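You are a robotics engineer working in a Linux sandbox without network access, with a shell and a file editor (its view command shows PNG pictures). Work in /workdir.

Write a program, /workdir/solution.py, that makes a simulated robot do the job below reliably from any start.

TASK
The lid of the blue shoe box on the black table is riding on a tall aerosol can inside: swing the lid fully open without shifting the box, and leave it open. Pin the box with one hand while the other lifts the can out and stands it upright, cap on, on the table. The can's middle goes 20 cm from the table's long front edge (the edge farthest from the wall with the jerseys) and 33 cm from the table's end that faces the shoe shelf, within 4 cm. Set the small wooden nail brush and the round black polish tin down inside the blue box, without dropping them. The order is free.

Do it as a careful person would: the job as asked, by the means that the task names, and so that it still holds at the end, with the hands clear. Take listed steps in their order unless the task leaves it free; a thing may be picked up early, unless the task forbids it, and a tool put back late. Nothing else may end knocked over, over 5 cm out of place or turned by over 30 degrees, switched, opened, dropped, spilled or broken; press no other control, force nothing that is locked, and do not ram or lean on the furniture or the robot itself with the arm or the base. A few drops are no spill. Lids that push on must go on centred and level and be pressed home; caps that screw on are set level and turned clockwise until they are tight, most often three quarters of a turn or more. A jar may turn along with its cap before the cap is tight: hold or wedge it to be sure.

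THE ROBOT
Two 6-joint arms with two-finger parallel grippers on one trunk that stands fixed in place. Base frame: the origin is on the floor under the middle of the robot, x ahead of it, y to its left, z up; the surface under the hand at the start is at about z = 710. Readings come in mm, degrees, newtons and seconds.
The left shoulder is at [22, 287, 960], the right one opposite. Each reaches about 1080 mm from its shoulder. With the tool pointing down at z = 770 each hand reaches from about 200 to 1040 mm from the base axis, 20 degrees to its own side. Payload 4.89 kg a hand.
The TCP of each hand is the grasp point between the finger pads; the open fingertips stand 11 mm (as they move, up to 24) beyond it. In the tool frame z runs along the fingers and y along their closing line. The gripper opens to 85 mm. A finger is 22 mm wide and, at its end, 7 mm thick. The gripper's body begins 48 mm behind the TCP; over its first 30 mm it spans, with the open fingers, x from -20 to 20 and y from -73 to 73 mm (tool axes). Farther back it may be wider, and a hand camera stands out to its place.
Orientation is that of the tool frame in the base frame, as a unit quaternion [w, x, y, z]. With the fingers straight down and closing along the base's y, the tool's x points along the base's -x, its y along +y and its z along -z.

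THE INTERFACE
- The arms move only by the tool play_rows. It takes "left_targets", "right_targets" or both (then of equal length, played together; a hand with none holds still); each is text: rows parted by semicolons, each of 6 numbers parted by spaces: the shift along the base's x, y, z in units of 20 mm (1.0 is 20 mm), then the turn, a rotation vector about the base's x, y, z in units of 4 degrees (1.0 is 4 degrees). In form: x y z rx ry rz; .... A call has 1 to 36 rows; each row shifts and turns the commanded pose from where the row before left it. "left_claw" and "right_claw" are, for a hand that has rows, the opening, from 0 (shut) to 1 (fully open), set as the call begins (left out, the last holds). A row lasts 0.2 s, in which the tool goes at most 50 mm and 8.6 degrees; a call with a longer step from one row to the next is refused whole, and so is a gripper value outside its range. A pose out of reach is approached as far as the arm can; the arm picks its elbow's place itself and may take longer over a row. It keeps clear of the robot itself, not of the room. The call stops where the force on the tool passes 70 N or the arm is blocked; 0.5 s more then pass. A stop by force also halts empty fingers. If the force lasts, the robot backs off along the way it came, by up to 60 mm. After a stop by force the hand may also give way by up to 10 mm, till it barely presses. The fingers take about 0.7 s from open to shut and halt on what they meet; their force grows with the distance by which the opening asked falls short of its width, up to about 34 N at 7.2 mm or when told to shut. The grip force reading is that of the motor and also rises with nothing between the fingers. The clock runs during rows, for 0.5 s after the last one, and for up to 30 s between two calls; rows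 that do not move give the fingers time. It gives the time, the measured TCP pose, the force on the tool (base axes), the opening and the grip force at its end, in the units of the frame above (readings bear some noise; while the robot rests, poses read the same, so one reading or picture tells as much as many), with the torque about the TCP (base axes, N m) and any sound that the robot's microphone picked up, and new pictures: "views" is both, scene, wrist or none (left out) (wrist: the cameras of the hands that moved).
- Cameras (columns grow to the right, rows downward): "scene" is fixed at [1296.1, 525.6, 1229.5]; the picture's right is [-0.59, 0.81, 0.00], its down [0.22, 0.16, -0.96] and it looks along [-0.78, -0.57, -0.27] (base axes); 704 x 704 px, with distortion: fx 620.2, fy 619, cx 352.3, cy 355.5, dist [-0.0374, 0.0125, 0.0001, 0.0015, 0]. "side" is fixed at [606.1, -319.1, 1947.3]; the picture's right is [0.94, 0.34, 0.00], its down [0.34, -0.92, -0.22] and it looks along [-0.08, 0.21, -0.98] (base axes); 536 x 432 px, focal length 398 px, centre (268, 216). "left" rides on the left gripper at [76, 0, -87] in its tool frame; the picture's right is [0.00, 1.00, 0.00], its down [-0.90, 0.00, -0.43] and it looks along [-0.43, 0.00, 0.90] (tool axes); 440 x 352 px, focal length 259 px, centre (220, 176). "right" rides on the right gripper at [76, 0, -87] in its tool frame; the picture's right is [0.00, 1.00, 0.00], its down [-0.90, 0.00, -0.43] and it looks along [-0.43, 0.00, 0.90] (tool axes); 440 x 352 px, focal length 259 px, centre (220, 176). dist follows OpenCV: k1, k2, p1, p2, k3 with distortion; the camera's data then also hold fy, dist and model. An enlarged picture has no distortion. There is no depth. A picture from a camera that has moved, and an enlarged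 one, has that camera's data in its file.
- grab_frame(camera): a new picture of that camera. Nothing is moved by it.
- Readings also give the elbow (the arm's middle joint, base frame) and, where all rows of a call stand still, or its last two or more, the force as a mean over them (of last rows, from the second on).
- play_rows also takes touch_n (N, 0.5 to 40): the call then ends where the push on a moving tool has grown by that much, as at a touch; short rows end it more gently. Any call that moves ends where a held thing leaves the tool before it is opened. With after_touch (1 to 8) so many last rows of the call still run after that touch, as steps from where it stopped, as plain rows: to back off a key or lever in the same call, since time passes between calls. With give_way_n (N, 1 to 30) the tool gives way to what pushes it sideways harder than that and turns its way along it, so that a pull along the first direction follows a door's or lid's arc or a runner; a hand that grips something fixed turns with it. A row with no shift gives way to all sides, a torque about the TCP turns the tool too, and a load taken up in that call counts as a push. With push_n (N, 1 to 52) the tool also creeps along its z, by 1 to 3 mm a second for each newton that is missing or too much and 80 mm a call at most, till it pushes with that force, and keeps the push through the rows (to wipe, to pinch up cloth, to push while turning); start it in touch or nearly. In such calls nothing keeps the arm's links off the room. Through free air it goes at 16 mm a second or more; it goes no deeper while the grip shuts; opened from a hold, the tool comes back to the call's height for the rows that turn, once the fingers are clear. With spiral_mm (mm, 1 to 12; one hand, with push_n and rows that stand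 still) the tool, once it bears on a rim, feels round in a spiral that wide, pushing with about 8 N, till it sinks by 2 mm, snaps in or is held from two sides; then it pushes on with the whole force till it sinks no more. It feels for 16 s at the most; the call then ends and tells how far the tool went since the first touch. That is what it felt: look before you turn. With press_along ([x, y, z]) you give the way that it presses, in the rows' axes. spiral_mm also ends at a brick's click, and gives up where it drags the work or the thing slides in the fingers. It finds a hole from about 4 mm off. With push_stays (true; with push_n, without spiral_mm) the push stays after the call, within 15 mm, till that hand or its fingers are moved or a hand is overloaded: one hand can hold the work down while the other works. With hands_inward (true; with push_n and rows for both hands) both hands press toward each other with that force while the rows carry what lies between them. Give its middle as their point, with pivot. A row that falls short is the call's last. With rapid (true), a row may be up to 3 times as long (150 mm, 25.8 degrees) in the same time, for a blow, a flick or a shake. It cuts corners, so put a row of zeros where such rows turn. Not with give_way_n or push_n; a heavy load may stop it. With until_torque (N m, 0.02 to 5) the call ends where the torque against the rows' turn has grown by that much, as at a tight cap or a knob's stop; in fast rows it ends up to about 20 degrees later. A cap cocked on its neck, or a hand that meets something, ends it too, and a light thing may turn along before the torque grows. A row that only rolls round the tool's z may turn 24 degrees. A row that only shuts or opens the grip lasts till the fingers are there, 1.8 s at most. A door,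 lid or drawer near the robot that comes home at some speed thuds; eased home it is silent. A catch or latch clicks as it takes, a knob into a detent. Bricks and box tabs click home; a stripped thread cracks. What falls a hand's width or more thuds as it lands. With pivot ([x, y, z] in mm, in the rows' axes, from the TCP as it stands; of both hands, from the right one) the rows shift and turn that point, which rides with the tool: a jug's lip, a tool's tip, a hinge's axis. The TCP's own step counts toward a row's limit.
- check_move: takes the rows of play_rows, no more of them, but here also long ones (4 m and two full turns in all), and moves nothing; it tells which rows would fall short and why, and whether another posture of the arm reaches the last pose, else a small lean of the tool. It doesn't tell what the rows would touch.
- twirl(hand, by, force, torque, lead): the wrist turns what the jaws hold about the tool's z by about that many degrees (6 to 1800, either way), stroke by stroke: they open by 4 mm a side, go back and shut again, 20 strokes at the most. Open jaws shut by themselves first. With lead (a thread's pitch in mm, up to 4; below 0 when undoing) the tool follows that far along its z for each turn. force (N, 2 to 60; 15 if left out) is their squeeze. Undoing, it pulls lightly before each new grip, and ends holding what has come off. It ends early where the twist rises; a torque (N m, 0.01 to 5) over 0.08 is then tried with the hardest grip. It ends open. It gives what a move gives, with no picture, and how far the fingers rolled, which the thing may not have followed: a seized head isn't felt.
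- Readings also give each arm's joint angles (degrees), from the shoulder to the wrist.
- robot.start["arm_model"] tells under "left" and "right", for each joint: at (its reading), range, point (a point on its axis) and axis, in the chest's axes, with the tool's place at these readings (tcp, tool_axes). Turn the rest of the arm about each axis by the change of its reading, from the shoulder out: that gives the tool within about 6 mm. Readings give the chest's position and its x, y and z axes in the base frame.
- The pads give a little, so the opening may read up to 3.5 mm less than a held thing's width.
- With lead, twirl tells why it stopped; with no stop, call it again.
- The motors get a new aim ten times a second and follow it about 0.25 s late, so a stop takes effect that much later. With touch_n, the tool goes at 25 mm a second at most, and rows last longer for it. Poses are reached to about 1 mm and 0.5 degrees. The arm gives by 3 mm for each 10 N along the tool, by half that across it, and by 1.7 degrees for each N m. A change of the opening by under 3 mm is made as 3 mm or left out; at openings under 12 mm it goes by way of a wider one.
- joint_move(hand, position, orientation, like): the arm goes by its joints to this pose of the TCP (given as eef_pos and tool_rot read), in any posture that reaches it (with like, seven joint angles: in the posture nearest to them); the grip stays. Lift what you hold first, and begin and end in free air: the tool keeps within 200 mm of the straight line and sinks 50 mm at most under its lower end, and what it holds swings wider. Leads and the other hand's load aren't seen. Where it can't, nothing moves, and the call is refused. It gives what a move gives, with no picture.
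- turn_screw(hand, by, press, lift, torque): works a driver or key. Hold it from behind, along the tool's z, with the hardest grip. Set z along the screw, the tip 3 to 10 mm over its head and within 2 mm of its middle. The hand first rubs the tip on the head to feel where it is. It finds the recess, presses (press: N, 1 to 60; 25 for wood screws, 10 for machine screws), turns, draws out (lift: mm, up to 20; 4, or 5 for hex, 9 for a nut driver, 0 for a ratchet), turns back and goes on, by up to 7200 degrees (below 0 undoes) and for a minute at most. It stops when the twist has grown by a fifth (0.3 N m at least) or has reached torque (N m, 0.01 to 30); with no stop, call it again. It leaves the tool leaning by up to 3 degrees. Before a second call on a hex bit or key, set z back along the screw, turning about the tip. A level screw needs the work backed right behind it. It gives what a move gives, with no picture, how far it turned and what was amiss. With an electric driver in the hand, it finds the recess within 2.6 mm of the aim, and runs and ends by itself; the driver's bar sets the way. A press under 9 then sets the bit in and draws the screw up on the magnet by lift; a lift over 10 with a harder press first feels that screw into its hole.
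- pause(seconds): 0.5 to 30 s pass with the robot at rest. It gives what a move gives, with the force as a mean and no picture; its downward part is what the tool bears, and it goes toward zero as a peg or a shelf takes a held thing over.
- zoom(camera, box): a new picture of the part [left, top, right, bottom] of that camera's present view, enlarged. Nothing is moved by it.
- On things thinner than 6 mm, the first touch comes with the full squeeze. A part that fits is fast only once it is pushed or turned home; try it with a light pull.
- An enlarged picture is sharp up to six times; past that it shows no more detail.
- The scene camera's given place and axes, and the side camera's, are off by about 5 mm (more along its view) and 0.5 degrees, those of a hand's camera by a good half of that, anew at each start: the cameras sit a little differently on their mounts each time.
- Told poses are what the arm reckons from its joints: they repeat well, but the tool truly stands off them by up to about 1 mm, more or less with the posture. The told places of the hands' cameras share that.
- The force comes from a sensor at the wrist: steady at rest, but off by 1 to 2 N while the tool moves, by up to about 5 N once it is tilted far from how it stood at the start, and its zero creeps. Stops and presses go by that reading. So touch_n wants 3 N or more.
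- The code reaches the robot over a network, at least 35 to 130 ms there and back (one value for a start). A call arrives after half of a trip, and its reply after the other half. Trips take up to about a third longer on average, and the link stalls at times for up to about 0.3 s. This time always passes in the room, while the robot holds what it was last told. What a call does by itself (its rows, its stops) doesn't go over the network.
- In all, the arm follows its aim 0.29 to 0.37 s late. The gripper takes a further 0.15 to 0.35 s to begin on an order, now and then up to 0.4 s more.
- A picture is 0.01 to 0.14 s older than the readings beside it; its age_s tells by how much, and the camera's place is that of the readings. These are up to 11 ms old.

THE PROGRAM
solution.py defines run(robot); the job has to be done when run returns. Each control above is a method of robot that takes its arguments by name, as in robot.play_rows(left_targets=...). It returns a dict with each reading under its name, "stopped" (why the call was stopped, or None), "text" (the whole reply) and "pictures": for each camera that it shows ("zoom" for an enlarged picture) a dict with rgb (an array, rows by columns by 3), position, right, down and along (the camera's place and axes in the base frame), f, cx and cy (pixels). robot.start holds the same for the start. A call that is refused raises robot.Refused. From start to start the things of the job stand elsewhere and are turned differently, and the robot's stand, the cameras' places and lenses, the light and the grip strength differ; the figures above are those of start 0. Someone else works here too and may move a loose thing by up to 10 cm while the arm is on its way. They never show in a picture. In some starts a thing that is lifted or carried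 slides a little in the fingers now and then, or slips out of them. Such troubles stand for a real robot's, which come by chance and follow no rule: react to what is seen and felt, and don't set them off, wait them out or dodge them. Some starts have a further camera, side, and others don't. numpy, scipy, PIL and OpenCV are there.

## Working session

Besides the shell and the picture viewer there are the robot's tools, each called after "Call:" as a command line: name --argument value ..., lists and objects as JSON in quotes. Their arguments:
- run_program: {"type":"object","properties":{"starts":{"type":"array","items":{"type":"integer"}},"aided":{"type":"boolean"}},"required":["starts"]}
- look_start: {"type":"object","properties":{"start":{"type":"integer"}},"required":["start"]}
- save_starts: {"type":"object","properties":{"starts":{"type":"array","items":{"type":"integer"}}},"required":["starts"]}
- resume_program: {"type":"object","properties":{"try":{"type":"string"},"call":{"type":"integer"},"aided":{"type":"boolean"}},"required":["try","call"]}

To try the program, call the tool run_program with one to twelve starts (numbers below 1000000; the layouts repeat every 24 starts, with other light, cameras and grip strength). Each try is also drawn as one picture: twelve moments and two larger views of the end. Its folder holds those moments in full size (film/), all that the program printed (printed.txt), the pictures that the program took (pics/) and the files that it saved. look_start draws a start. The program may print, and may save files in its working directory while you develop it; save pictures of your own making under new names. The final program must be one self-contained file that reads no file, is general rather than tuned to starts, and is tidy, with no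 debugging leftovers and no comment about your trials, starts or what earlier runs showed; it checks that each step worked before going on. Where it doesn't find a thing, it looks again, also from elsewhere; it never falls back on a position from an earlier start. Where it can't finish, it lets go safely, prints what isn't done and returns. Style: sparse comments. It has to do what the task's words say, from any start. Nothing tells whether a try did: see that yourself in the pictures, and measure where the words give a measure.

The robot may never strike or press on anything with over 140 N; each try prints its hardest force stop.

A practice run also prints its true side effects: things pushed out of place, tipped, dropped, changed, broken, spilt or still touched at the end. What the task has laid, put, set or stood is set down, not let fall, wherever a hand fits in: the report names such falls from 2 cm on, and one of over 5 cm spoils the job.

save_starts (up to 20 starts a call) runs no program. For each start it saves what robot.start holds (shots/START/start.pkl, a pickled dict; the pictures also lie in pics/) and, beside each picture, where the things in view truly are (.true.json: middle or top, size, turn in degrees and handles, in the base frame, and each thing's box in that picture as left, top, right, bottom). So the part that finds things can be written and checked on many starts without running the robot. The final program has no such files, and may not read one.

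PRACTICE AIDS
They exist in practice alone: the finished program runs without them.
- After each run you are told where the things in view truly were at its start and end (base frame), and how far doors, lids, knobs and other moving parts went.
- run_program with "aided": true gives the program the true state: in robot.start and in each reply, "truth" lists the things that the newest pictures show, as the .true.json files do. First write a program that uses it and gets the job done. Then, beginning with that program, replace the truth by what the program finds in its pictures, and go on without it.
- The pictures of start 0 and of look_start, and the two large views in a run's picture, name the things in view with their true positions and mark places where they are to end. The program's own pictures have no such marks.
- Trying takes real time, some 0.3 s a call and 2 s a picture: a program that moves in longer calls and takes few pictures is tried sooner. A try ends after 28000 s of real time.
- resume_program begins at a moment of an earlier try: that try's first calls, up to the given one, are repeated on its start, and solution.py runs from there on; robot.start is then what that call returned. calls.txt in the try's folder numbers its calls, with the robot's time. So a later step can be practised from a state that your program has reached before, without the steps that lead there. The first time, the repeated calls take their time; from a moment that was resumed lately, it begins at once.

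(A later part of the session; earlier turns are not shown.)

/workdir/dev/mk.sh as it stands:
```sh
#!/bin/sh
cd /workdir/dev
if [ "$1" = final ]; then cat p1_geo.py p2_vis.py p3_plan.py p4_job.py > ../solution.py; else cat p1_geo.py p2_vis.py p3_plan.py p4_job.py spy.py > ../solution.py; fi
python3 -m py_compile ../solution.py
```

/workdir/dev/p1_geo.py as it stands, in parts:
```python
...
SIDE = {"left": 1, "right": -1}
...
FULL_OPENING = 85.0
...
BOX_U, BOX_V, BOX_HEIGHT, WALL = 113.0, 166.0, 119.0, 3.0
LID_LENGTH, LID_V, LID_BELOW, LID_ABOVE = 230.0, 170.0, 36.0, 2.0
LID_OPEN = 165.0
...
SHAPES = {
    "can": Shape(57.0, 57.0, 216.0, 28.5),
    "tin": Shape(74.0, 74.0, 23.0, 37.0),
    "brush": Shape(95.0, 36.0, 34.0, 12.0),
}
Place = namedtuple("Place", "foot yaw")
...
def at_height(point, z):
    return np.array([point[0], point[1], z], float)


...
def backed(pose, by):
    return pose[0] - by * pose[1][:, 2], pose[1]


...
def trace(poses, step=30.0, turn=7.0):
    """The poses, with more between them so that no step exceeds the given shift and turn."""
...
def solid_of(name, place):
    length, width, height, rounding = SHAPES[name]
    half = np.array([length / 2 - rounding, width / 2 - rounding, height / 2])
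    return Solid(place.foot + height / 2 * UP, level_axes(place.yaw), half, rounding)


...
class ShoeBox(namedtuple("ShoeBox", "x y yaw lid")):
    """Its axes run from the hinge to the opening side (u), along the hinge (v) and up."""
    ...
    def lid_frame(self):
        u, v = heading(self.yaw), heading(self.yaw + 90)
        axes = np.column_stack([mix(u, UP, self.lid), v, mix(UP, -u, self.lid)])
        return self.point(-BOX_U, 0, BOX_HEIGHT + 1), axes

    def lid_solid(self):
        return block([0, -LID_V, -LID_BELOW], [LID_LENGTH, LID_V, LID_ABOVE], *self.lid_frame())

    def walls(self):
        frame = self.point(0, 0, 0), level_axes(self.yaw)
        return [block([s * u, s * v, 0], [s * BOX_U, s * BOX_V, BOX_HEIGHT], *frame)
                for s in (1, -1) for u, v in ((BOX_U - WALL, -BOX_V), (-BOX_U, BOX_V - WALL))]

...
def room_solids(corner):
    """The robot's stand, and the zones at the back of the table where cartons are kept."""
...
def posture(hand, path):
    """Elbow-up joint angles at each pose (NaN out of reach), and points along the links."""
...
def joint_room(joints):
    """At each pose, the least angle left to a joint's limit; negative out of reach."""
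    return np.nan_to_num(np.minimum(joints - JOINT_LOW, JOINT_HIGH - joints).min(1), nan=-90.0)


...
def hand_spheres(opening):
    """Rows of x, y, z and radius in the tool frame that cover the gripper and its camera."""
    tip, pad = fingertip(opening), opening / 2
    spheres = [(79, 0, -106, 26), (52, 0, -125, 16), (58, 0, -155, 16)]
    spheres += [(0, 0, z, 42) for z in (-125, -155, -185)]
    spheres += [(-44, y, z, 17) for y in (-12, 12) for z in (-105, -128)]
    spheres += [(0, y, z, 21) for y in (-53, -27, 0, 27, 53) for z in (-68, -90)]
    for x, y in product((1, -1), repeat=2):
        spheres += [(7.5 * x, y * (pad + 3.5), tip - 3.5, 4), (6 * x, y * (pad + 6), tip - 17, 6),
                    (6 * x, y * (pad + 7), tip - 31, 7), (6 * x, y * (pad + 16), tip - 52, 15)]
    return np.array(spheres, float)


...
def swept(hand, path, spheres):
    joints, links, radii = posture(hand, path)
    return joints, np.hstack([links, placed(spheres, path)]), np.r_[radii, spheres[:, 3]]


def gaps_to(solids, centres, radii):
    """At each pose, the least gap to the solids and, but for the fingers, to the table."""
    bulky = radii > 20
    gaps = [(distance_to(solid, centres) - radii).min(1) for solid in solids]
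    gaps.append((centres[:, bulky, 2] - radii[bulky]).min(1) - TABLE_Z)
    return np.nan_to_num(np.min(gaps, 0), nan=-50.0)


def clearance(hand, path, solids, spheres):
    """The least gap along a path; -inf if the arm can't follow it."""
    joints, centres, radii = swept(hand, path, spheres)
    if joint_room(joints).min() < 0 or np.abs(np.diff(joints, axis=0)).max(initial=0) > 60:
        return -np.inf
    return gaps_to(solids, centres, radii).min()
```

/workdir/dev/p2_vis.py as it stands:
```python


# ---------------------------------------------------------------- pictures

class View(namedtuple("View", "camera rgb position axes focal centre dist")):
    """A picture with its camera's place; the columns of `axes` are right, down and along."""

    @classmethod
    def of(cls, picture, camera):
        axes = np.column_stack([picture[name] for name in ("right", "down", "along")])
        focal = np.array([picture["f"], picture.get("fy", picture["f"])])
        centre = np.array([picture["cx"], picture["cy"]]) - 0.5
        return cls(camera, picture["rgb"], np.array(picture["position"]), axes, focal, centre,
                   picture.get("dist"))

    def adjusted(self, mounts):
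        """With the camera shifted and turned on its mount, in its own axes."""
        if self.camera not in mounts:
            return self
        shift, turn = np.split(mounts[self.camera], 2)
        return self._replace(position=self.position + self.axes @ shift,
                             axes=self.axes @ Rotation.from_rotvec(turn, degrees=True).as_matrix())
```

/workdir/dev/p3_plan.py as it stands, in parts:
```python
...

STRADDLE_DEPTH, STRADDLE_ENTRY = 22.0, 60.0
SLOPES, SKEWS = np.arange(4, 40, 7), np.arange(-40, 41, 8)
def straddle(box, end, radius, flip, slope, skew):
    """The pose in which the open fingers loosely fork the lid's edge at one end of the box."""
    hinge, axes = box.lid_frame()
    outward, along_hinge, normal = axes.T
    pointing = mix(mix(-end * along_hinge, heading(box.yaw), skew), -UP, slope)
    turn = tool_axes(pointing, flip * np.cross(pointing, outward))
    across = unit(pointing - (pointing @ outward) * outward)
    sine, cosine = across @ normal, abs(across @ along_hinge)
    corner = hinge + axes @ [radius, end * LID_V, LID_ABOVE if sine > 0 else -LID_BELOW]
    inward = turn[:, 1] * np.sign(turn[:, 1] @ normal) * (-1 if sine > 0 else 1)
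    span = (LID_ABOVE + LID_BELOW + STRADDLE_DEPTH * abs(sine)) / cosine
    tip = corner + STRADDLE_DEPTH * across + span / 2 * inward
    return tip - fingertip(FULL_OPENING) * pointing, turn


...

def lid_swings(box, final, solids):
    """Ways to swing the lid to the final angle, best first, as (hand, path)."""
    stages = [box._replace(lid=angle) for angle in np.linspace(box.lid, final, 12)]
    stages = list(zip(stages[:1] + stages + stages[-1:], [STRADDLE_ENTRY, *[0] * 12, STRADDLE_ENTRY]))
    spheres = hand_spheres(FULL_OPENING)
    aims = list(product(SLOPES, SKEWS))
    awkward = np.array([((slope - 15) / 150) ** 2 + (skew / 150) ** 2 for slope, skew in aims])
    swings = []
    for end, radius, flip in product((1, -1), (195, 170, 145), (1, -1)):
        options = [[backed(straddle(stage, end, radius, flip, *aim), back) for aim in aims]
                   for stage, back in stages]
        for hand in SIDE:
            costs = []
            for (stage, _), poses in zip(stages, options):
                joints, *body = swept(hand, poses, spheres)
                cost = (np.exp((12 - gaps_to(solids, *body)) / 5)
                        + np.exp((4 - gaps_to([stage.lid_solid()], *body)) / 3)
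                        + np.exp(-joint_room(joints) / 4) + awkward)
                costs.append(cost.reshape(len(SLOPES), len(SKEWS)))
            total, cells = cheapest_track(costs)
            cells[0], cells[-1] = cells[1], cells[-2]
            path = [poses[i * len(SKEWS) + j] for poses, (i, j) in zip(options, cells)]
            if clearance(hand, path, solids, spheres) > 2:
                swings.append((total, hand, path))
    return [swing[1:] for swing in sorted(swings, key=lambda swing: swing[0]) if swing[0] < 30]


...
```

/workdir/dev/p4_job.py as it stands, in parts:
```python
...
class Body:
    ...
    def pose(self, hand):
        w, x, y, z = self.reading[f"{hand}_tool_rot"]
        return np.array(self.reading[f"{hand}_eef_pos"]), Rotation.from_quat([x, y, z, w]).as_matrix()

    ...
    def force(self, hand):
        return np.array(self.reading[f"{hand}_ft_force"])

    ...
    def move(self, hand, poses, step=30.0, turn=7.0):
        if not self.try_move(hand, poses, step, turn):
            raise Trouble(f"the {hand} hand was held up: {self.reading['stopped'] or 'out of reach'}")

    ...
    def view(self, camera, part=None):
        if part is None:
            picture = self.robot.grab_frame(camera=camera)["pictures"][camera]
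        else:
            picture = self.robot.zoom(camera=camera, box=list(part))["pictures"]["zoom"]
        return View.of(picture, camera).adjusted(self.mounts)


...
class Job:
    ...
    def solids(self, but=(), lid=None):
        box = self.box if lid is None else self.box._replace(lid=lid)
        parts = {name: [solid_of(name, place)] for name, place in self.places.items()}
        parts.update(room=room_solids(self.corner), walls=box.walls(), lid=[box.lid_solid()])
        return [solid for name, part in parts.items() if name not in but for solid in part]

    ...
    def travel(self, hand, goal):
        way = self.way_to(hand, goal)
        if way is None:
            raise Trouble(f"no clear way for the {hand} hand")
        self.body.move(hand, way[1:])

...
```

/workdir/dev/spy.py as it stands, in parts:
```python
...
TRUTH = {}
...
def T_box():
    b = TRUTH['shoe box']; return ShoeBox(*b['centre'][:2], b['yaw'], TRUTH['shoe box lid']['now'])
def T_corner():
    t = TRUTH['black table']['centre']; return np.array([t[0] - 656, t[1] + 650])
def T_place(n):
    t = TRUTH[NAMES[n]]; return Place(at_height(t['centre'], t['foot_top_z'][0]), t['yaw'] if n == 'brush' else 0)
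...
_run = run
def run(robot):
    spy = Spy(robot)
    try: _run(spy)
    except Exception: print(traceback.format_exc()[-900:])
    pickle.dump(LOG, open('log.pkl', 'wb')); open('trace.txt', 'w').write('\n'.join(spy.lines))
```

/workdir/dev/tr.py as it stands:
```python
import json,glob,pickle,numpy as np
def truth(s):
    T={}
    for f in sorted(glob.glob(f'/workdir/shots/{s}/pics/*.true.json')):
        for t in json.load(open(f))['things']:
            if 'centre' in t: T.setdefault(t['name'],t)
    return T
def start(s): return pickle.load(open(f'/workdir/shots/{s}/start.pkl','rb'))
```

View /workdir/runs/007_start3/film.png

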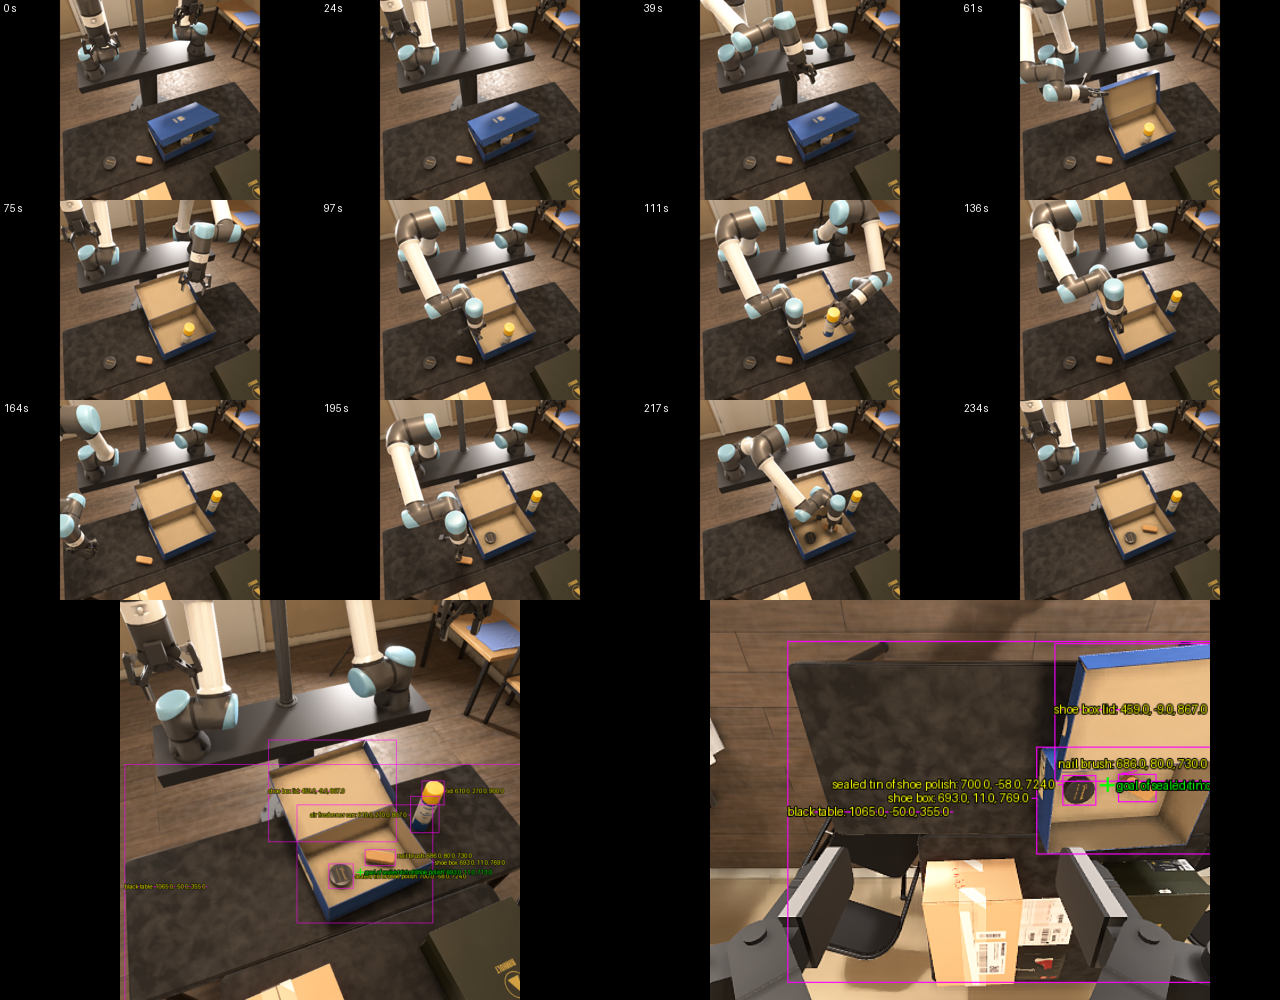

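```bash
cd /workdir
sed -n 18,30p runs/007_start3/trace.txt | cut -c1-220; grep -i -E "sound|thud|click" runs/007_start3/trace.txt | cut -c1-200
```

```text
17 t=34.4 grab_frame survey r [590.0, -63.8, 1145.2] F[0.6, -0.9, 0.5] w85.1 ['right']
18 t=39.0 play_rows survey>travel>move r [590.0, -63.8, 1145.3] F[0.4, -1.2, 0.5] w85.1 
19 t=39.0 grab_frame survey r [590.0, -63.8, 1145.3] F[0.4, -1.2, 0.5] w85.1 ['right']
20 t=43.7 play_rows survey>rest>travel>move r [398.9, -359.6, 1279.9] F[0.2, -0.4, 0.2] w85.1 
21 t=43.7 check_move swing_lid>can_follow r [398.9, -359.6, 1279.9] F[0.2, -0.4, 0.2] w85.1 
22 t=52.6 play_rows swing_lid>move r [804.4, -184.9, 951.8] F[0.5, 1.3, -3.9] w85.1 
23 t=52.6 grab_frame swing_lid r [804.4, -184.9, 951.8] F[0.5, 1.3, -3.9] w85.1 ['right']
24 t=52.6 grab_frame swing_lid l [400.4, 360.6, 1279.2] F[-0.4, 0.8, -0.6] w85.1 ['left']
25 t=60.8 play_rows swing_lid>move r [517.5, -163.7, 1012.3] F[1.2, 0.5, -2.6] w85.1 
26 t=65.8 play_rows swing_lid>move r [445.0, -229.3, 920.8] F[0.6, 0.9, -4.2] w85.1 
27 t=70.0 play_rows swing_lid>rest>travel>move r [400.4, -359.8, 1280.4] F[-0.2, -0.3, -0.1] w85.1 
28 t=70.0 grab_frame swing_lid l [400.4, 360.6, 1279.2] F[-0.4, 0.5, -0.2] w85.1 ['left']
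29 t=70.0 grab_frame swing_lid r [400.4, -359.8, 1280.4] F[-0.2, -0.3, -0.1] w85.1 ['right']
```

```bash
cd /workdir/dev; cat > e3.py <<'E'
def run(robot):
    j=Job(robot); b=j.body; b.view('scene'); j.box=T_box(); j.corner=T_corner()
    for n in SHAPES: j.places[n]=T_place(n)
    hand,path=lid_swings(j.box,161,j.solids(but=['lid']))[0]
    j.travel(hand,path[0])
    for a,p in zip(list(np.linspace(33.3,161,12))+[0],path[1:]):
        b.move(hand,[p],step=12,turn=4); b.view('scene',(130,250,480,600))
        print(round(a),T_box(),b.force(hand),np.round(b.pose(hand)[0]-p[0],1), TRUTH['shoe box']['tilt'])
E
cat p1_geo.py p2_vis.py p3_plan.py p4_job.py e3.py spy.py > ../solution.py
```

```text
(no output)
```

Call:
resume_program --try "runs/007_start3" --call 20 --aided true

```text
start 3: the program ran to its end; ended at 78 s after 28 calls; force stops 0; side effects: none; picture: runs/008_start3/film.png
truly, at the start (base frame, mm): shoe box lid middle [692.0, 7.0, 896.0], turned to 33.3 degrees (shut 0.0, open 165.0); shoe box middle [696.0, 8.0, 769.0], turned 6.0 degrees; air freshener can middle [761.0, 15.0, 810.0], turned 96.0 degrees; black table middle [1065.0, -50.0, 355.0], turned -90.0 degrees; nail brush middle [782.0, -251.0, 727.0], turned 61.0 degrees; sealed tin of shoe polish middle [731.0, -444.0, 721.0], turned 57.0 degrees
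truly, at the end (base frame, mm): shoe box lid middle [459.0, -9.0, 867.0], turned to 165.0 degrees (shut 0.0, open 165.0); shoe box middle [693.0, 11.0, 769.0], turned 5.0 degrees; air freshener can middle [758.0, 17.0, 810.0], turned 95.0 degrees; black table middle [1065.0, -50.0, 355.0], turned -90.0 degrees; nail brush middle [782.0, -251.0, 727.0], turned 61.0 degrees; blue shoe box top [693.0, 11.0, 713.0], turned 5.0 degrees; sealed tin of shoe polish middle [731.0, -444.0, 721.0], turned 57.0 degrees; lid middle [758.0, 17.0, 903.0], turned 95.0 degrees
truly, parts that move: shoe box lid turns from 0 (shut) to 165 (open) degrees: 33.3 at the start, 33.3 to 165 on the way, 165 at the end; front short carton flap turns from 0 (shut) to 160 (open) degrees: -0 at the start, -0 to -0 on the way, -0 at the end; left long carton flap turns from 0 (shut) to 160 (open) degrees: 0 at the start, 0 to 0 on the way, 0 at the end; right long carton flap turns from 0 (shut) to 160 (open) degrees: 0 at the start, 0 to 0 on the way, 0 at the end
33 ShoeBox(x=696.0, y=8.0, yaw=6.0, lid=33.3) [ 0.7  1.1 -3.4] [0.1 0.2 0.2] 0
45 ShoeBox(x=696.0, y=8.0, yaw=6.0, lid=39.9) [ 0.9  1.4 -4.4] [ 0.   0.3 -0.3] 0
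57 ShoeBox(x=696.0, y=8.0, yaw=6.0, lid=51.4) [ 1.3  1.  -3.9] [-0.3  0.3 -0.3] 0
68 ShoeBox(x=697.0, y=9.0, yaw=6.0, lid=63.5) [ 0.9  0.5 -3.4] [-0.1 -0.5  0.3] 0
80 ShoeBox(x=697.0, y=9.0, yaw=6.0, lid=75.2) [ 1.1  0.8 -2.9] [-0.2  0.1  0.5] 0
91 ShoeBox(x=693.0, y=11.0, yaw=5.0, lid=84.8) [ 1.5  0.9 -2.9] [-0.2  0.2  0.2] 0
103 ShoeBox(x=693.0, y=11.0, yaw=5.0, lid=96.0) [ 0.9  0.8 -2.9] [ 0.5  0.1 -0.6] 0
115 ShoeBox(x=693.0, y=11.0, yaw=5.0, lid=107.4) [ 1.3  0.3 -4.5] [-0.1 -0.1 -0.2] 0
126 ShoeBox(x=693.0, y=11.0, yaw=5.0, lid=131.1) [ 1.3  0.1 -3.6] [0.2 0.5 1.1] 0
138 ShoeBox(x=693.0, y=11.0, yaw=5.0, lid=143.4) [ 1.1  0.5 -4.2] [ 0.1 -0.9 -0.2] 0
149 ShoeBox(x=693.0, y=11.0, yaw=5.0, lid=155.3) [ 1.2  0.2 -4.5] [-0.2  0.4 -0.3] 0
161 ShoeBox(x=693.0, y=11.0, yaw=5.0, lid=165.0) [ 1.   0.5 -4. ] [-0.2 -0.4 -0.5] 0
0 ShoeBox(x=693.0, y=11.0, yaw=5.0, lid=165.0) [ 0.7  1.2 -4.6] [-0.2  0.4  0.3] 0
```

```bash
cd /workdir/runs/008_start3; python3 -c "
import cv2,glob,numpy as np
f=sorted(glob.glob('pics/*zoom.png'))[3:7]
a=[cv2.imread(x)[0:400,0:420] for x in f]
cv2.imwrite('/workdir/dev/v.png',(255*(np.hstack(a)/255.)**.7).astype(np.uint8))
"; cd /workdir/dev; python3 -c "
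exec(open('p1_geo.py').read()+open('p3_plan.py').read())
box=ShoeBox(696,8,6,33.3); h,path=lid_swings(box,161,room_solids((409,600))+box.walls())[0]
for a,p in zip(np.linspace(33.3,161,12),path[1:]):
    o,ax=box._replace(lid=a).lid_frame()
    print(round(a),np.round(p[1][:,2]@ax,2),[np.round((p[0]+p[1]@[0,y,11]-o)@ax) for y in (-42.5,42.5)])
"
```

```text
33 [-0.54  0.83 -0.15] [array([ 195., -137.,   23.]), array([ 195., -152.,  -61.])]
45 [-0.56  0.83 -0.04] [array([ 195., -145.,   25.]), array([ 195., -149.,  -60.])]
57 [-0.49  0.87 -0.02] [array([ 195., -146.,   25.]), array([ 195., -149.,  -60.])]
68 [-0.58  0.82  0.02] [array([ 195., -148.,   26.]), array([ 195., -146.,  -59.])]
80 [-0.54  0.84  0.02] [array([ 195., -149.,   26.]), array([ 195., -146.,  -59.])]
91 [-0.53  0.84  0.13] [array([ 195., -151.,   27.]), array([ 195., -138.,  -57.])]
103 [-0.49  0.84  0.23] [array([ 195., -154.,   27.]), array([ 195., -131.,  -55.])]
115 [-0.48  0.85  0.22] [array([ 195., -154.,   27.]), array([ 195., -132.,  -55.])]
126 [-0.27  0.9   0.35] [array([ 195., -156.,   27.]), array([ 195., -125.,  -53.])]
138 [-0.01  0.91  0.41] [array([ 195., -157.,   26.]), array([ 195., -122.,  -51.])]
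149 [0.14 0.94 0.3 ] [array([ 195., -155.,   27.]), array([ 195., -129.,  -54.])]
161 [0.19 0.94 0.27] [array([ 195., -154.,   27.]), array([ 195., -131.,  -55.])]
```

View /workdir/dev/v.png

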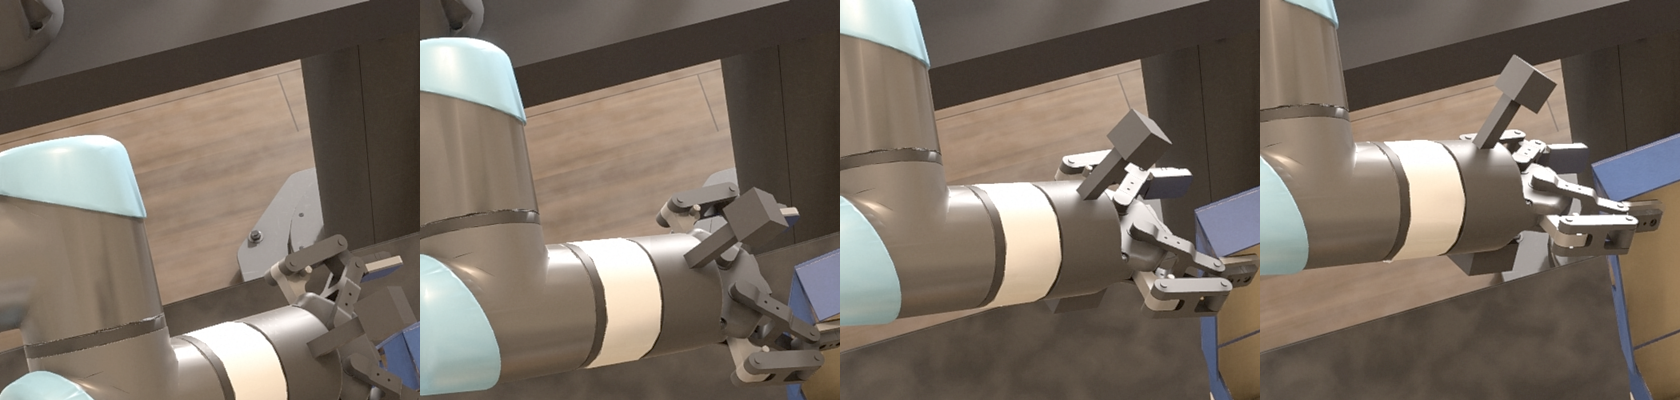

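```bash
cd /workdir/dev; python3 - <<'E'
s=open('p1_geo.py').read()
s=s.replace("230.0, 170.0, 36.0, 2.0","231.0, 170.0, 42.0, 2.0")
s=s.replace("(6 * x, y * (pad + 7), tip - 31, 7), (6 * x, y * (pad + 16), tip - 52, 15)]","(6 * x, y * (pad + 7), tip - 31, 7), (12 * x, y * pad, tip - 51, 8),\n                    (6 * x, y * (pad + 16), tip - 52, 15)]")
open('p1_geo.py','w').write(s)
s=open('p3_plan.py').read()
s=s.replace("STRADDLE_DEPTH, STRADDLE_ENTRY = 22.0, 60.0","STRADDLE_DEPTH, STRADDLE_ENTRY = 16.0, 60.0\nLID_TIPS_FROM, LID_TIPS_BY, LID_PLAY = 88.0, 128.0, 5.5")
s=s.replace("""    span = (LID_ABOVE + LID_BELOW + STRADDLE_DEPTH * abs(sine)) / cosine
    tip = corner + STRADDLE_DEPTH * across + span / 2 * inward""","""    depth = STRADDLE_DEPTH + 12 * abs(sine)
    span = (LID_ABOVE + LID_BELOW + depth * abs(sine)) / cosine
    tip = corner + depth * across + span / 2 * inward""")
a=s.index("def lid_swings"); b=s.index("            total, cells")
s=s[:a]+'''def straddle_costs(hand, box, poses, solids):
    """The lid lies on one finger while it rises and on the other once it has tipped over."""
    leans = [-LID_PLAY] * bool(box.lid < LID_TIPS_BY) + [LID_PLAY] * bool(box.lid > LID_TIPS_FROM)
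    lids = [box._replace(lid=box.lid + lean).lid_solid() for lean in leans]
    joints, centres, radii = swept(hand, poses, hand_spheres(FULL_OPENING))
    behind_pads = radii > 7
    radial, _, across = (np.array([axes[:, 2] for _, axes in poses]) @ box.lid_frame()[1]).T
    return (np.exp((12 - gaps_to(solids, centres, radii)) / 5)
            + np.exp((5 - gaps_to(lids, centres[:, behind_pads], radii[behind_pads])) / 3)
            + np.exp(-joint_room(joints) / 4)
            + 0.1 * radial ** 2 + (3.0 if len(lids) == 2 else 0.3) * across ** 2)


def lid_swings(box, final, solids):
    """Ways to swing the lid to the final angle, best first, as (hand, path)."""
    stages = [(box._replace(lid=angle), 0) for angle in np.linspace(box.lid, final, 12)]
    stages = [(box, STRADDLE_ENTRY), *stages, (stages[-1][0], STRADDLE_ENTRY)]
    spheres = hand_spheres(FULL_OPENING)
    swings = []
    for end, radius, flip in product((1, -1), (205, 185, 165, 145), (1, -1)):
        options = [[backed(straddle(stage, end, radius, flip, *aim), back)
                    for aim in product(SLOPES, SKEWS)] for stage, back in stages]
        for hand in SIDE:
            costs = [straddle_costs(hand, stage, poses, solids).reshape(len(SLOPES), len(SKEWS))
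                     for (stage, _), poses in zip(stages, options)]
'''+s[b:]
open('p3_plan.py','w').write(s)
E
cat > t_lid.py <<'E'
exec(open('p1_geo.py').read()+open('p3_plan.py').read())
from tr import *
S=hand_spheres(85)
for s in range(24):
    T=truth(s); b=T['shoe box']; box=ShoeBox(*b['centre'][:2],b['yaw'],33.3); t=T['black table']['centre']; corner=(t[0]-656,t[1]+650)
    sol=room_solids(corner)+box.walls()+[solid_of('can',Place(at_height(T['air freshener can']['centre'],713),0))]
    res=lid_swings(box,161,sol)
    if not res: print(s,'NONE'); continue
    h,path=res[0]; A=np.linspace(33.3,161,12)
    cl=min(clearance(h,[p],[box._replace(lid=a+(5.5 if a>115 else -5.5)).lid_solid()],S[S[:,3]>7]) for p,a in zip(path[1:],A))
    print(s,len(res),h[0],round(clearance(h,path,sol,S)),round(cl),round(joint_room(posture(h,path)[0]).min()),end=' | ')
E
python3 t_lid.py; ./mk.sh
```

```text
0 7 r 51 13 7 | 1 5 l 21 9 14 | 2 6 r 29 16 12 | 3 8 r 52 13 11 | 4 8 l 10 20 11 | 5 8 r 51 15 8 | 6 4 l 24 15 6 | 7 5 r 14 11 5 | 8 8 l 26 13 10 | 9 8 l 52 15 9 | 10 10 l 26 13 8 | 11 12 l 40 19 12 | 12 9 l 34 13 6 | 13 8 l 40 15 6 | 14 5 l 14 10 1 | 15 11 r 35 18 14 | 16 4 r 29 16 12 | 17 6 l 15 17 9 | 18 12 l 29 21 14 | 19 9 l 30 15 9 | 20 11 r 30 13 6 | 21 8 r 26 16 9 | 22 8 l 52 15 6 | 23 8 l 52 15 11 | 
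```

```bash
cd /workdir/dev; python3 - <<'E'
s=open('spy.py').read()
s=s.replace('''    try: _run(spy)
    except Exception: print(traceback.format_exc()[-900:])
''','''    import builtins
    def quiet(*a):
        spy.lines.append('   >> ' + ' '.join(str(x) for x in a))
    globals()['print'] = quiet
    try: _run(spy)
    except Exception: builtins.print(traceback.format_exc()[-500:]); quiet(traceback.format_exc())
''')
open('spy.py','w').write(s)
E
./mk.sh
```

```text
(no output)
```

Call:
run_program --starts '[27,1,4,14,21,20]' --aided true

```text
start 27: the program ran to its end; ended at 234 s after 118 calls; force stops 0; side effects: none; picture: runs/009_start27/film.png
truly, at the start (base frame, mm): shoe box lid middle [692.0, 7.0, 896.0], turned to 33.3 degrees (shut 0.0, open 165.0); shoe box middle [696.0, 8.0, 769.0], turned 6.0 degrees; air freshener can middle [761.0, 15.0, 810.0], turned 96.0 degrees; black table middle [1065.0, -50.0, 355.0], turned -90.0 degrees; nail brush middle [782.0, -251.0, 727.0], turned 61.0 degrees; sealed tin of shoe polish middle [731.0, -444.0, 721.0], turned 57.0 degrees
truly, at the end (base frame, mm): shoe box lid middle [462.0, -16.0, 867.0], turned to 165.0 degrees (shut 0.0, open 165.0); shoe box middle [696.0, 8.0, 769.0], turned 6.0 degrees; air freshener can middle [608.0, 269.0, 807.0], turned 66.0 degrees; black table middle [1065.0, -50.0, 355.0], turned -90.0 degrees; nail brush middle [689.0, 78.0, 730.0], turned 60.0 degrees; blue shoe box top [696.0, 8.0, 713.0], turned 6.0 degrees; sealed tin of shoe polish middle [703.0, -62.0, 724.0], turned -3.0 degrees; lid middle [608.0, 269.0, 900.0], turned 66.0 degrees
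truly, parts that move: shoe box lid turns from 0 (shut) to 165 (open) degrees: 33.3 at the start, 33.3 to 165 on the way, 165 at the end; front short carton flap turns from 0 (shut) to 160 (open) degrees: -0 at the start, -0 to -0 on the way, -0 at the end; left long carton flap turns from 0 (shut) to 160 (open) degrees: 0 at the start, 0 to 0 on the way, 0 at the end; right long carton flap turns from 0 (shut) to 160 (open) degrees: 0 at the start, 0 to 0 on the way, 0 at the end; shoe box lid turns from 0 (shut) to 165 (open) degrees: 165 at the start, 165 to 165 on the way, 165 at the end; shoe box lid turns from 0 (shut) to 165 (open) degrees: -0 at the start, -0 to -0 on the way, -0 at the end

start 1: the program ran to its end; ended at 273 s after 134 calls; force stops 0; side effects: none; picture: runs/009_start1/film.png
truly, at the start (base frame, mm): shoe box lid middle [612.0, -34.0, 896.0], turned to 33.3 degrees (shut 0.0, open 165.0); shoe box middle [613.0, -30.0, 769.0], turned 74.0 degrees; air freshener can middle [630.0, 33.0, 810.0], turned 164.0 degrees; black table middle [1015.0, -50.0, 355.0], turned -90.0 degrees; nail brush middle [738.0, -307.0, 727.0], turned 169.0 degrees; blue shoe box top [613.0, -30.0, 713.0], turned 74.0 degrees; sealed tin of shoe polish middle [711.0, -464.0, 721.0], turned 58.0 degrees; lid middle [630.0, 33.0, 903.0], turned 164.0 degrees
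truly, at the end (base frame, mm): shoe box lid middle [551.0, -257.0, 867.0], turned to 165.0 degrees (shut 0.0, open 165.0); shoe box middle [614.0, -30.0, 769.0], turned 75.0 degrees; air freshener can middle [558.0, 270.0, 807.0], turned 165.0 degrees; black table middle [1015.0, -50.0, 355.0], turned -90.0 degrees; nail brush middle [545.0, -11.0, 730.0], turned -40.0 degrees; blue shoe box top [614.0, -30.0, 713.0], turned 75.0 degrees; sealed tin of shoe polish middle [681.0, -49.0, 724.0], turned 18.0 degrees; lid middle [558.0, 270.0, 900.0], turned 165.0 degrees
truly, parts that move: shoe box lid turns from 0 (shut) to 165 (open) degrees: 33.3 at the start, 33.3 to 165 on the way, 165 at the end; front short carton flap turns from 0 (shut) to 160 (open) degrees: -0 at the start, -0 to -0 on the way, -0 at the end; left long carton flap turns from 0 (shut) to 160 (open) degrees: 0 at the start, 0 to 0 on the way, 0 at the end; right long carton flap turns from 0 (shut) to 160 (open) degrees: 0 at the start, 0 to 0 on the way, 0 at the end; shoe box lid turns from 0 (shut) to 165 (open) degrees: 165 at the start, 165 to 165 on the way, 165 at the end; shoe box lid turns from 0 (shut) to 165 (open) degrees: -0 at the start, -0 to -0 on the way, -0 at the end; shoe box lid turns from 0 (shut) to 165 (open) degrees: 165 at the start, 165 to 165 on the way, 165 at the end

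start 4: the program ran to its end; ended at 282 s after 141 calls; force stops 0; side effects: none; picture: runs/009_start4/film.png
truly, at the start (base frame, mm): shoe box lid middle [695.0, 73.0, 896.0], turned to 33.3 degrees (shut 0.0, open 165.0); shoe box middle [696.0, 77.0, 769.0], turned 79.0 degrees; air freshener can middle [708.0, 141.0, 810.0], turned 169.0 degrees; black table middle [1015.0, 0.0, 355.0], turned -90.0 degrees; nail brush middle [665.0, -415.0, 727.0], turned -68.0 degrees; blue shoe box top [696.0, 77.0, 713.0], turned 79.0 degrees; sealed tin of shoe polish middle [678.0, -235.0, 721.0], turned -34.0 degrees; lid middle [708.0, 141.0, 903.0], turned 169.0 degrees
truly, at the end (base frame, mm): shoe box lid middle [651.0, -154.0, 867.0], turned to 165.0 degrees (shut 0.0, open 165.0); shoe box middle [696.0, 77.0, 769.0], turned 79.0 degrees; air freshener can middle [559.0, 319.0, 807.0], turned 169.0 degrees; black table middle [1015.0, 0.0, 355.0], turned -90.0 degrees; nail brush middle [628.0, 91.0, 730.0], turned 140.0 degrees; blue shoe box top [696.0, 77.0, 713.0], turned 79.0 degrees; sealed tin of shoe polish middle [765.0, 64.0, 724.0], turned -14.0 degrees; lid middle [559.0, 319.0, 900.0], turned 169.0 degrees
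truly, parts that move: shoe box lid turns from 0 (shut) to 165 (open) degrees: 33.3 at the start, 33.3 to 165 on the way, 165 at the end; front short carton flap turns from 0 (shut) to 160 (open) degrees: -0 at the start, -0 to -0 on the way, -0 at the end; left long carton flap turns from 0 (shut) to 160 (open) degrees: 0 at the start, 0 to 0 on the way, 0 at the end; right long carton flap turns from 0 (shut) to 160 (open) degrees: 0 at the start, 0 to 0 on the way, 0 at the end; shoe box lid turns from 0 (shut) to 165 (open) degrees: 165 at the start, 165 to 165 on the way, 165 at the end; shoe box lid turns from 0 (shut) to 165 (open) degrees: -0 at the start, -0 to -0 on the way, -0 at the end

start 14: the program ran to its end; ended at 228 s after 111 calls; force stops 0; side effects: none; picture: runs/009_start14/film.png
truly, at the start (base frame, mm): shoe box lid middle [715.0, 28.0, 896.0], turned to 33.3 degrees (shut 0.0, open 165.0); shoe box middle [711.0, 29.0, 769.0], turned 172.0 degrees; air freshener can middle [647.0, 38.0, 810.0], turned -98.0 degrees; black table middle [1015.0, 0.0, 355.0], turned -90.0 degrees; nail brush middle [849.0, -251.0, 727.0], turned 95.0 degrees; sealed tin of shoe polish middle [685.0, -423.0, 721.0], turned -132.0 degrees
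truly, at the end (base frame, mm): shoe box lid middle [941.0, -5.0, 875.0], turned to 161.5 degrees (shut 0.0, open 165.0); shoe box middle [711.0, 28.0, 769.0], turned 172.0 degrees; air freshener can middle [558.0, 318.0, 807.0], turned -98.0 degrees; black table middle [1015.0, 0.0, 355.0], turned -90.0 degrees; nail brush middle [710.0, -37.0, 730.0], turned -60.0 degrees; blue shoe box top [711.0, 28.0, 713.0], turned 172.0 degrees; sealed tin of shoe polish middle [720.0, 97.0, 724.0], turned -92.0 degrees; lid middle [558.0, 318.0, 900.0], turned -98.0 degrees
truly, parts that move: shoe box lid turns from 0 (shut) to 165 (open) degrees: 33.3 at the start, 33.3 to 161.5 on the way, 161.5 at the end; shoe box lid turns from 0 (shut) to 165 (open) degrees: 33.3 at the start, 33.3 to 114.2 on the way, 114.2 at the end; shoe box lid turns from 0 (shut) to 165 (open) degrees: -0 at the start, -0 to -0 on the way, -0 at the end; left long carton flap turns from 0 (shut) to 160 (open) degrees: 0 at the start, 0 to 0.1 on the way, 0.1 at the end; shoe box lid turns from 0 (shut) to 165 (open) degrees: 161.5 at the start, 161.3 to 161.5 on the way, 161.5 at the end; right long carton flap turns from 0 (shut) to 160 (open) degrees: 0.1 at the start, 0.1 to 0.1 on the way, 0.1 at the end; front short carton flap turns from 0 (shut) to 160 (open) degrees: -0 at the start, -0 to -0 on the way, -0 at the end

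start 21: the program ran to its end; ended at 99 s after 42 calls; force stops 0; side effects: blue box is still touched; picture: runs/009_start21/film.png
truly, at the start (base frame, mm): shoe box lid middle [672.0, -68.0, 896.0], turned to 33.3 degrees (shut 0.0, open 165.0); shoe box middle [673.0, -72.0, 769.0], turned -80.0 degrees; air freshener can middle [685.0, -136.0, 810.0], turned 10.0 degrees; black table middle [1065.0, -50.0, 355.0], turned -90.0 degrees; nail brush middle [750.0, -288.0, 727.0], turned 28.0 degrees; blue shoe box top [673.0, -72.0, 713.0], turned -80.0 degrees; sealed tin of shoe polish middle [695.0, -381.0, 721.0], turned -87.0 degrees
truly, at the end (base frame, mm): shoe box lid middle [631.0, 159.0, 867.0], turned to 165.0 degrees (shut 0.0, open 165.0); shoe box middle [673.0, -72.0, 769.0], turned -80.0 degrees; air freshener can middle [685.0, -136.0, 810.0], turned 10.0 degrees; black table middle [1065.0, -50.0, 355.0], turned -90.0 degrees; nail brush middle [750.0, -288.0, 727.0], turned 28.0 degrees; blue shoe box top [673.0, -72.0, 713.0], turned -80.0 degrees; sealed tin of shoe polish middle [695.0, -381.0, 721.0], turned -87.0 degrees; lid middle [685.0, -136.0, 903.0], turned 10.0 degrees
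truly, parts that move: shoe box lid turns from 0 (shut) to 165 (open) degrees: 33.3 at the start, 33.3 to 165 on the way, 165 at the end
t):
  File "solution.py", line 800, in run
    try: _run(spy)
         ~~~~^^^^^
  File "solution.py", line 758, in run
    Job(robot).run()
    ~~~~~~~~~~~~~~^^
  File "solution.py", line 749, in run
    self.move_can()
    ~~~~~~~~~~~~~^^
  File "solution.py", line 722, in move_can
    take, stand, foot, lift = plan_can(self.places["can"], goal, self.solids(but=["can"]) + arm_solids("right", body.pose("right")))
    ^^^^^^^^^^^^^^^^^^^^^^^
TypeError: cannot unpack non-iterable NoneType object

start 20: the program ran to its end; ended at 262 s after 133 calls; force stops 0; side effects: none; picture: runs/009_start20/film.png
truly, at the start (base frame, mm): shoe box lid middle [651.0, 38.0, 896.0], turned to 33.3 degrees (shut 0.0, open 165.0); shoe box middle [648.0, 40.0, 769.0], turned 154.0 degrees; air freshener can middle [590.0, 69.0, 810.0], turned -116.0 degrees; black table middle [1015.0, 0.0, 355.0], turned -90.0 degrees; nail brush middle [692.0, -235.0, 727.0], turned 14.0 degrees; sealed tin of shoe polish middle [623.0, -389.0, 721.0], turned -98.0 degrees; lid middle [590.0, 69.0, 903.0], turned -116.0 degrees
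truly, at the end (base frame, mm): shoe box lid middle [859.0, -64.0, 867.0], turned to 165.0 degrees (shut 0.0, open 165.0); shoe box middle [648.0, 40.0, 769.0], turned 154.0 degrees; air freshener can middle [559.0, 319.0, 807.0], turned -116.0 degrees; black table middle [1015.0, 0.0, 355.0], turned -90.0 degrees; nail brush middle [618.0, -22.0, 730.0], turned -80.0 degrees; blue shoe box top [648.0, 40.0, 713.0], turned 154.0 degrees; sealed tin of shoe polish middle [678.0, 103.0, 724.0], turned -58.0 degrees; lid middle [559.0, 319.0, 900.0], turned -116.0 degrees
truly, parts that move: shoe box lid turns from 0 (shut) to 165 (open) degrees: 33.3 at the start, 33.3 to 165 on the way, 165 at the end; front short carton flap turns from 0 (shut) to 160 (open) degrees: -0 at the start, -0 to -0 on the way, -0 at the end; right long carton flap turns from 0 (shut) to 160 (open) degrees: 0 at the start, 0 to 0 on the way, 0 at the end; left long carton flap turns from 0 (shut) to 160 (open) degrees: 0 at the start, 0 to 0 on the way, 0 at the end; shoe box lid turns from 0 (shut) to 165 (open) degrees: 165 at the start, 165 to 165 on the way, 165 at the end; shoe box lid turns from 0 (shut) to 165 (open) degrees: -0 at the start, -0 to -0 on the way, -0 at the end
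```

```bash
cd /workdir
for s in 27 1 4 14 20; do echo == $s; grep -E ">>" runs/009_start$s/trace.txt | sed -e 's/stopped in row.*tool got/T/' -e 's/Place(foot=array//g' -e 's/np.int64//' | grep -v -E "lowered \[ ?-?0\.[0-9]? +-?0\.[0-9]? +-?[01]\.|goal|lid " | cut -c6-150; done; cat runs/009_*/trace.txt | grep -v ">>" | grep -E "\['" | grep -v -E "grab_frame|zoom" | sed -e 's/.*w[0-9.]* \[/[/' -e 's/[0-9.]\+/N/g' | sort | uniq -c | cut -c1-250
```

```text
== 27
 pin [ 0.  -0.2 -1.5] [-0.9  0.9  0.7] [-1.5 -0.3  6.8]
 grip can -75 -105 56.0 [-1.2 -0.8  0.1] [-0.4  0.6 -0.4]
 lifted [-0.7 -1.5 -3.5] [-1.4 -0.6  7.2] (array([  0.,  -1., -43.]), 0)
 over [-0.5 -2.  -1.6] [-1.3 -0.2  6.8] (array([ -0.,  -1., -43.]), 0)
 grip tin Grip(hand='right', turn=(0), tilt=0, lean=0) True 74.0 [0.7 0.1 0.7]
 MOVED brush ([ 782., -251.,  710.]), yaw=61.0) ([ 799., -324.,  710.]), yaw=62.0) hand at [ 781.9 -250.8  787.1]
 grip brush Grip(hand='right', turn=0, tilt=0, lean=0) True 35.6 [-0.5 -0.1  0.3]
== 1
 grip brush Grip(hand='right', turn=180, tilt=0, lean=0) True 35.6 [-0.1  0.2 -0.3]
 pin [ 0.6 -0.4 -1.5] [-0.4 -0.1  0.1] [-1.5 -0.5  6.2]
 grip can -135 -135 56.4 [ 2.1 -0.7  2. ] [ 0.  -0.3 -0.2]
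 lifted [ 2.2 -1.1 -0.5] [-2.3 -0.5  8. ] (array([  0.,   1., -43.]), 0)
 over [ 1.3 -0.2 -1.2] [-1.8  0.   6.2] (array([ -1.,   1., -43.]), 0)
 grip tin Grip(hand='right', turn=(60), tilt=0, lean=0) True 74.1 [ 0.5 -0.4  0.5]
 grip brush Grip(hand='right', turn=180, tilt=0, lean=0) True 35.6 [ 0.3 -0.3  0.4]
== 4
 MOVED tin ([ 678., -235.,  710.]), yaw=0) ([ 729., -247.,  710.]), yaw=0) hand at [ 678.2 -234.7  779.3]
 grip tin Grip(hand='right', turn=(0), tilt=0, lean=0) True 74.1 [0.  0.3 0.7]
 pin [-0.4 -0.1 -1.9] [-0.2  0.1  0.5] [-1.2 -0.7  6.8]
 grip can -120 -120 56.7 [-1.3  4.5  0.3] [0.5 0.3 0.1]
 lifted [-2.1  3.4 -3.6] [-1.6 -0.1  7.5] (array([ -0.,  -0., -44.]), 1)
 over [-1.9  3.8 -2.3] [-1.7 -0.3  7.3] (array([ -0.,   0., -43.]), 0)
 grip tin Grip(hand='right', turn=(0), tilt=0, lean=0) True 74.1 [0.  0.4 0.1]
 grip brush Grip(hand='right', turn=0, tilt=0, lean=0) True 35.7 [-0.7 -0.3 -0.2]
== 14
 pin [ 0.1 -0.2 -1. ] [-0.1 -0.2  0.6] [-1.1 -0.9  7.2]
 grip can -135 -135 56.6 [ 0.3  0.  -2.2] [-0.1  0.8 -0.3]
 lifted [ 0.   0.2 -4.9] [-1.4 -0.6  7.9] (array([ -1.,  -1., -43.]), 0)
 over [-0.7  1.1 -4.5] [-1.4 -0.7  7.6] (array([  0.,  -1., -43.]), 0)
 grip tin Grip(hand='right', turn=(0), tilt=0, lean=0) True 73.7 [ 1.  -0.4  1. ]
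 grip brush Grip(hand='right', turn=0, tilt=0, lean=24) True 38.4 [-0.1  0.3  0.3]
 lowered [ 0.2 -0.4 12.7] [-0.2 -0.8  1.1] T 38.4
 MOVED brush ([701.25788293, -41.31876481, 713.        ]), yaw=(-60)) ([710., -37., 713.]), yaw=-60.0) hand at [701.3 -41.7 910.3]
== 20
 grip brush Grip(hand='right', turn=0, tilt=0, lean=-24) True 38.5 [ 1.   0.8 -0.2]
 lowered [ 0.4  0.6 12.5] [-0.3 -0.6 -0.2] T 38.5
 MOVED brush ([ 509., -250.,  710.]), yaw=(0)) ([ 508., -260.,  710.]), yaw=-1.0) hand at [ 508.6 -249.9  907.2]
 pin [ 0.5  0.7 -2. ] [ 0.6 -0.3 -0.5] [-1.5 -1.4  6.9]
 grip can -150 -150 56.8 [ 5.5  2.7 -0.1] [ 0.5  0.3 -0.1]
 lifted [ 4.7  2.8 -3.7] [-1.5 -1.1  7.2] (array([ -1.,  -1., -43.]), 1)
 over [ 4.4  2.9 -3.3] [-1.5 -1.1  7.5] (array([ -1.,  -1., -43.]), 0)
 grip tin Grip(hand='right', turn=(0), tilt=0, lean=0) True 73.2 [ 0.4 -0.3  0.1]
 grip brush Grip(hand='right', turn=0, tilt=0, lean=0) True 35.5 [ 0.  -0.2  0.4]
```

```bash
cd /workdir/dev; cat > lg.py <<'E'
import pickle,glob,cv2,numpy as np
def load(d):
    L=pickle.load(open(f'/workdir/runs/{d}/log.pkl','rb'))
    for e in L: e['pic']['rgb']=cv2.imdecode(e['pic']['rgb'],1); e['run']=d
    return L
def runs(pat): return sorted(p.split('/')[-2] for p in glob.glob(f'/workdir/runs/{pat}/log.pkl'))
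def sheet(ims,cols,path='v.png',size=(440,352),labels=None):
    out=[]
    for i,im in enumerate(ims):
        if im.ndim==2: im=np.dstack([im]*3)
        im=cv2.resize(np.ascontiguousarray(im).astype(np.uint8),size,interpolation=cv2.INTER_AREA)
        if labels: cv2.putText(im,str(labels[i]),(3,14),0,.45,(0,255,0),1)
        out.append(im)
    while len(out)%cols: out.append(out[0]*0)
    cv2.imwrite(path,np.vstack([np.hstack(out[i:i+cols]) for i in range(0,len(out),cols)])[...,::-1])
E
python3 -c "
from lg import *
L=load('009_start14')
E=[e for e in L if e['camera'] in('left','right') and e['n']>0]
E=E[:2]+E[2:3]+E[10:]
print(len(E))
sheet([e['pic']['rgb'] for e in E[:36]],6,size=(300,240),labels=[str(e['n'])+e['where'][-22:] for e in E])
"
```

```text
35
```

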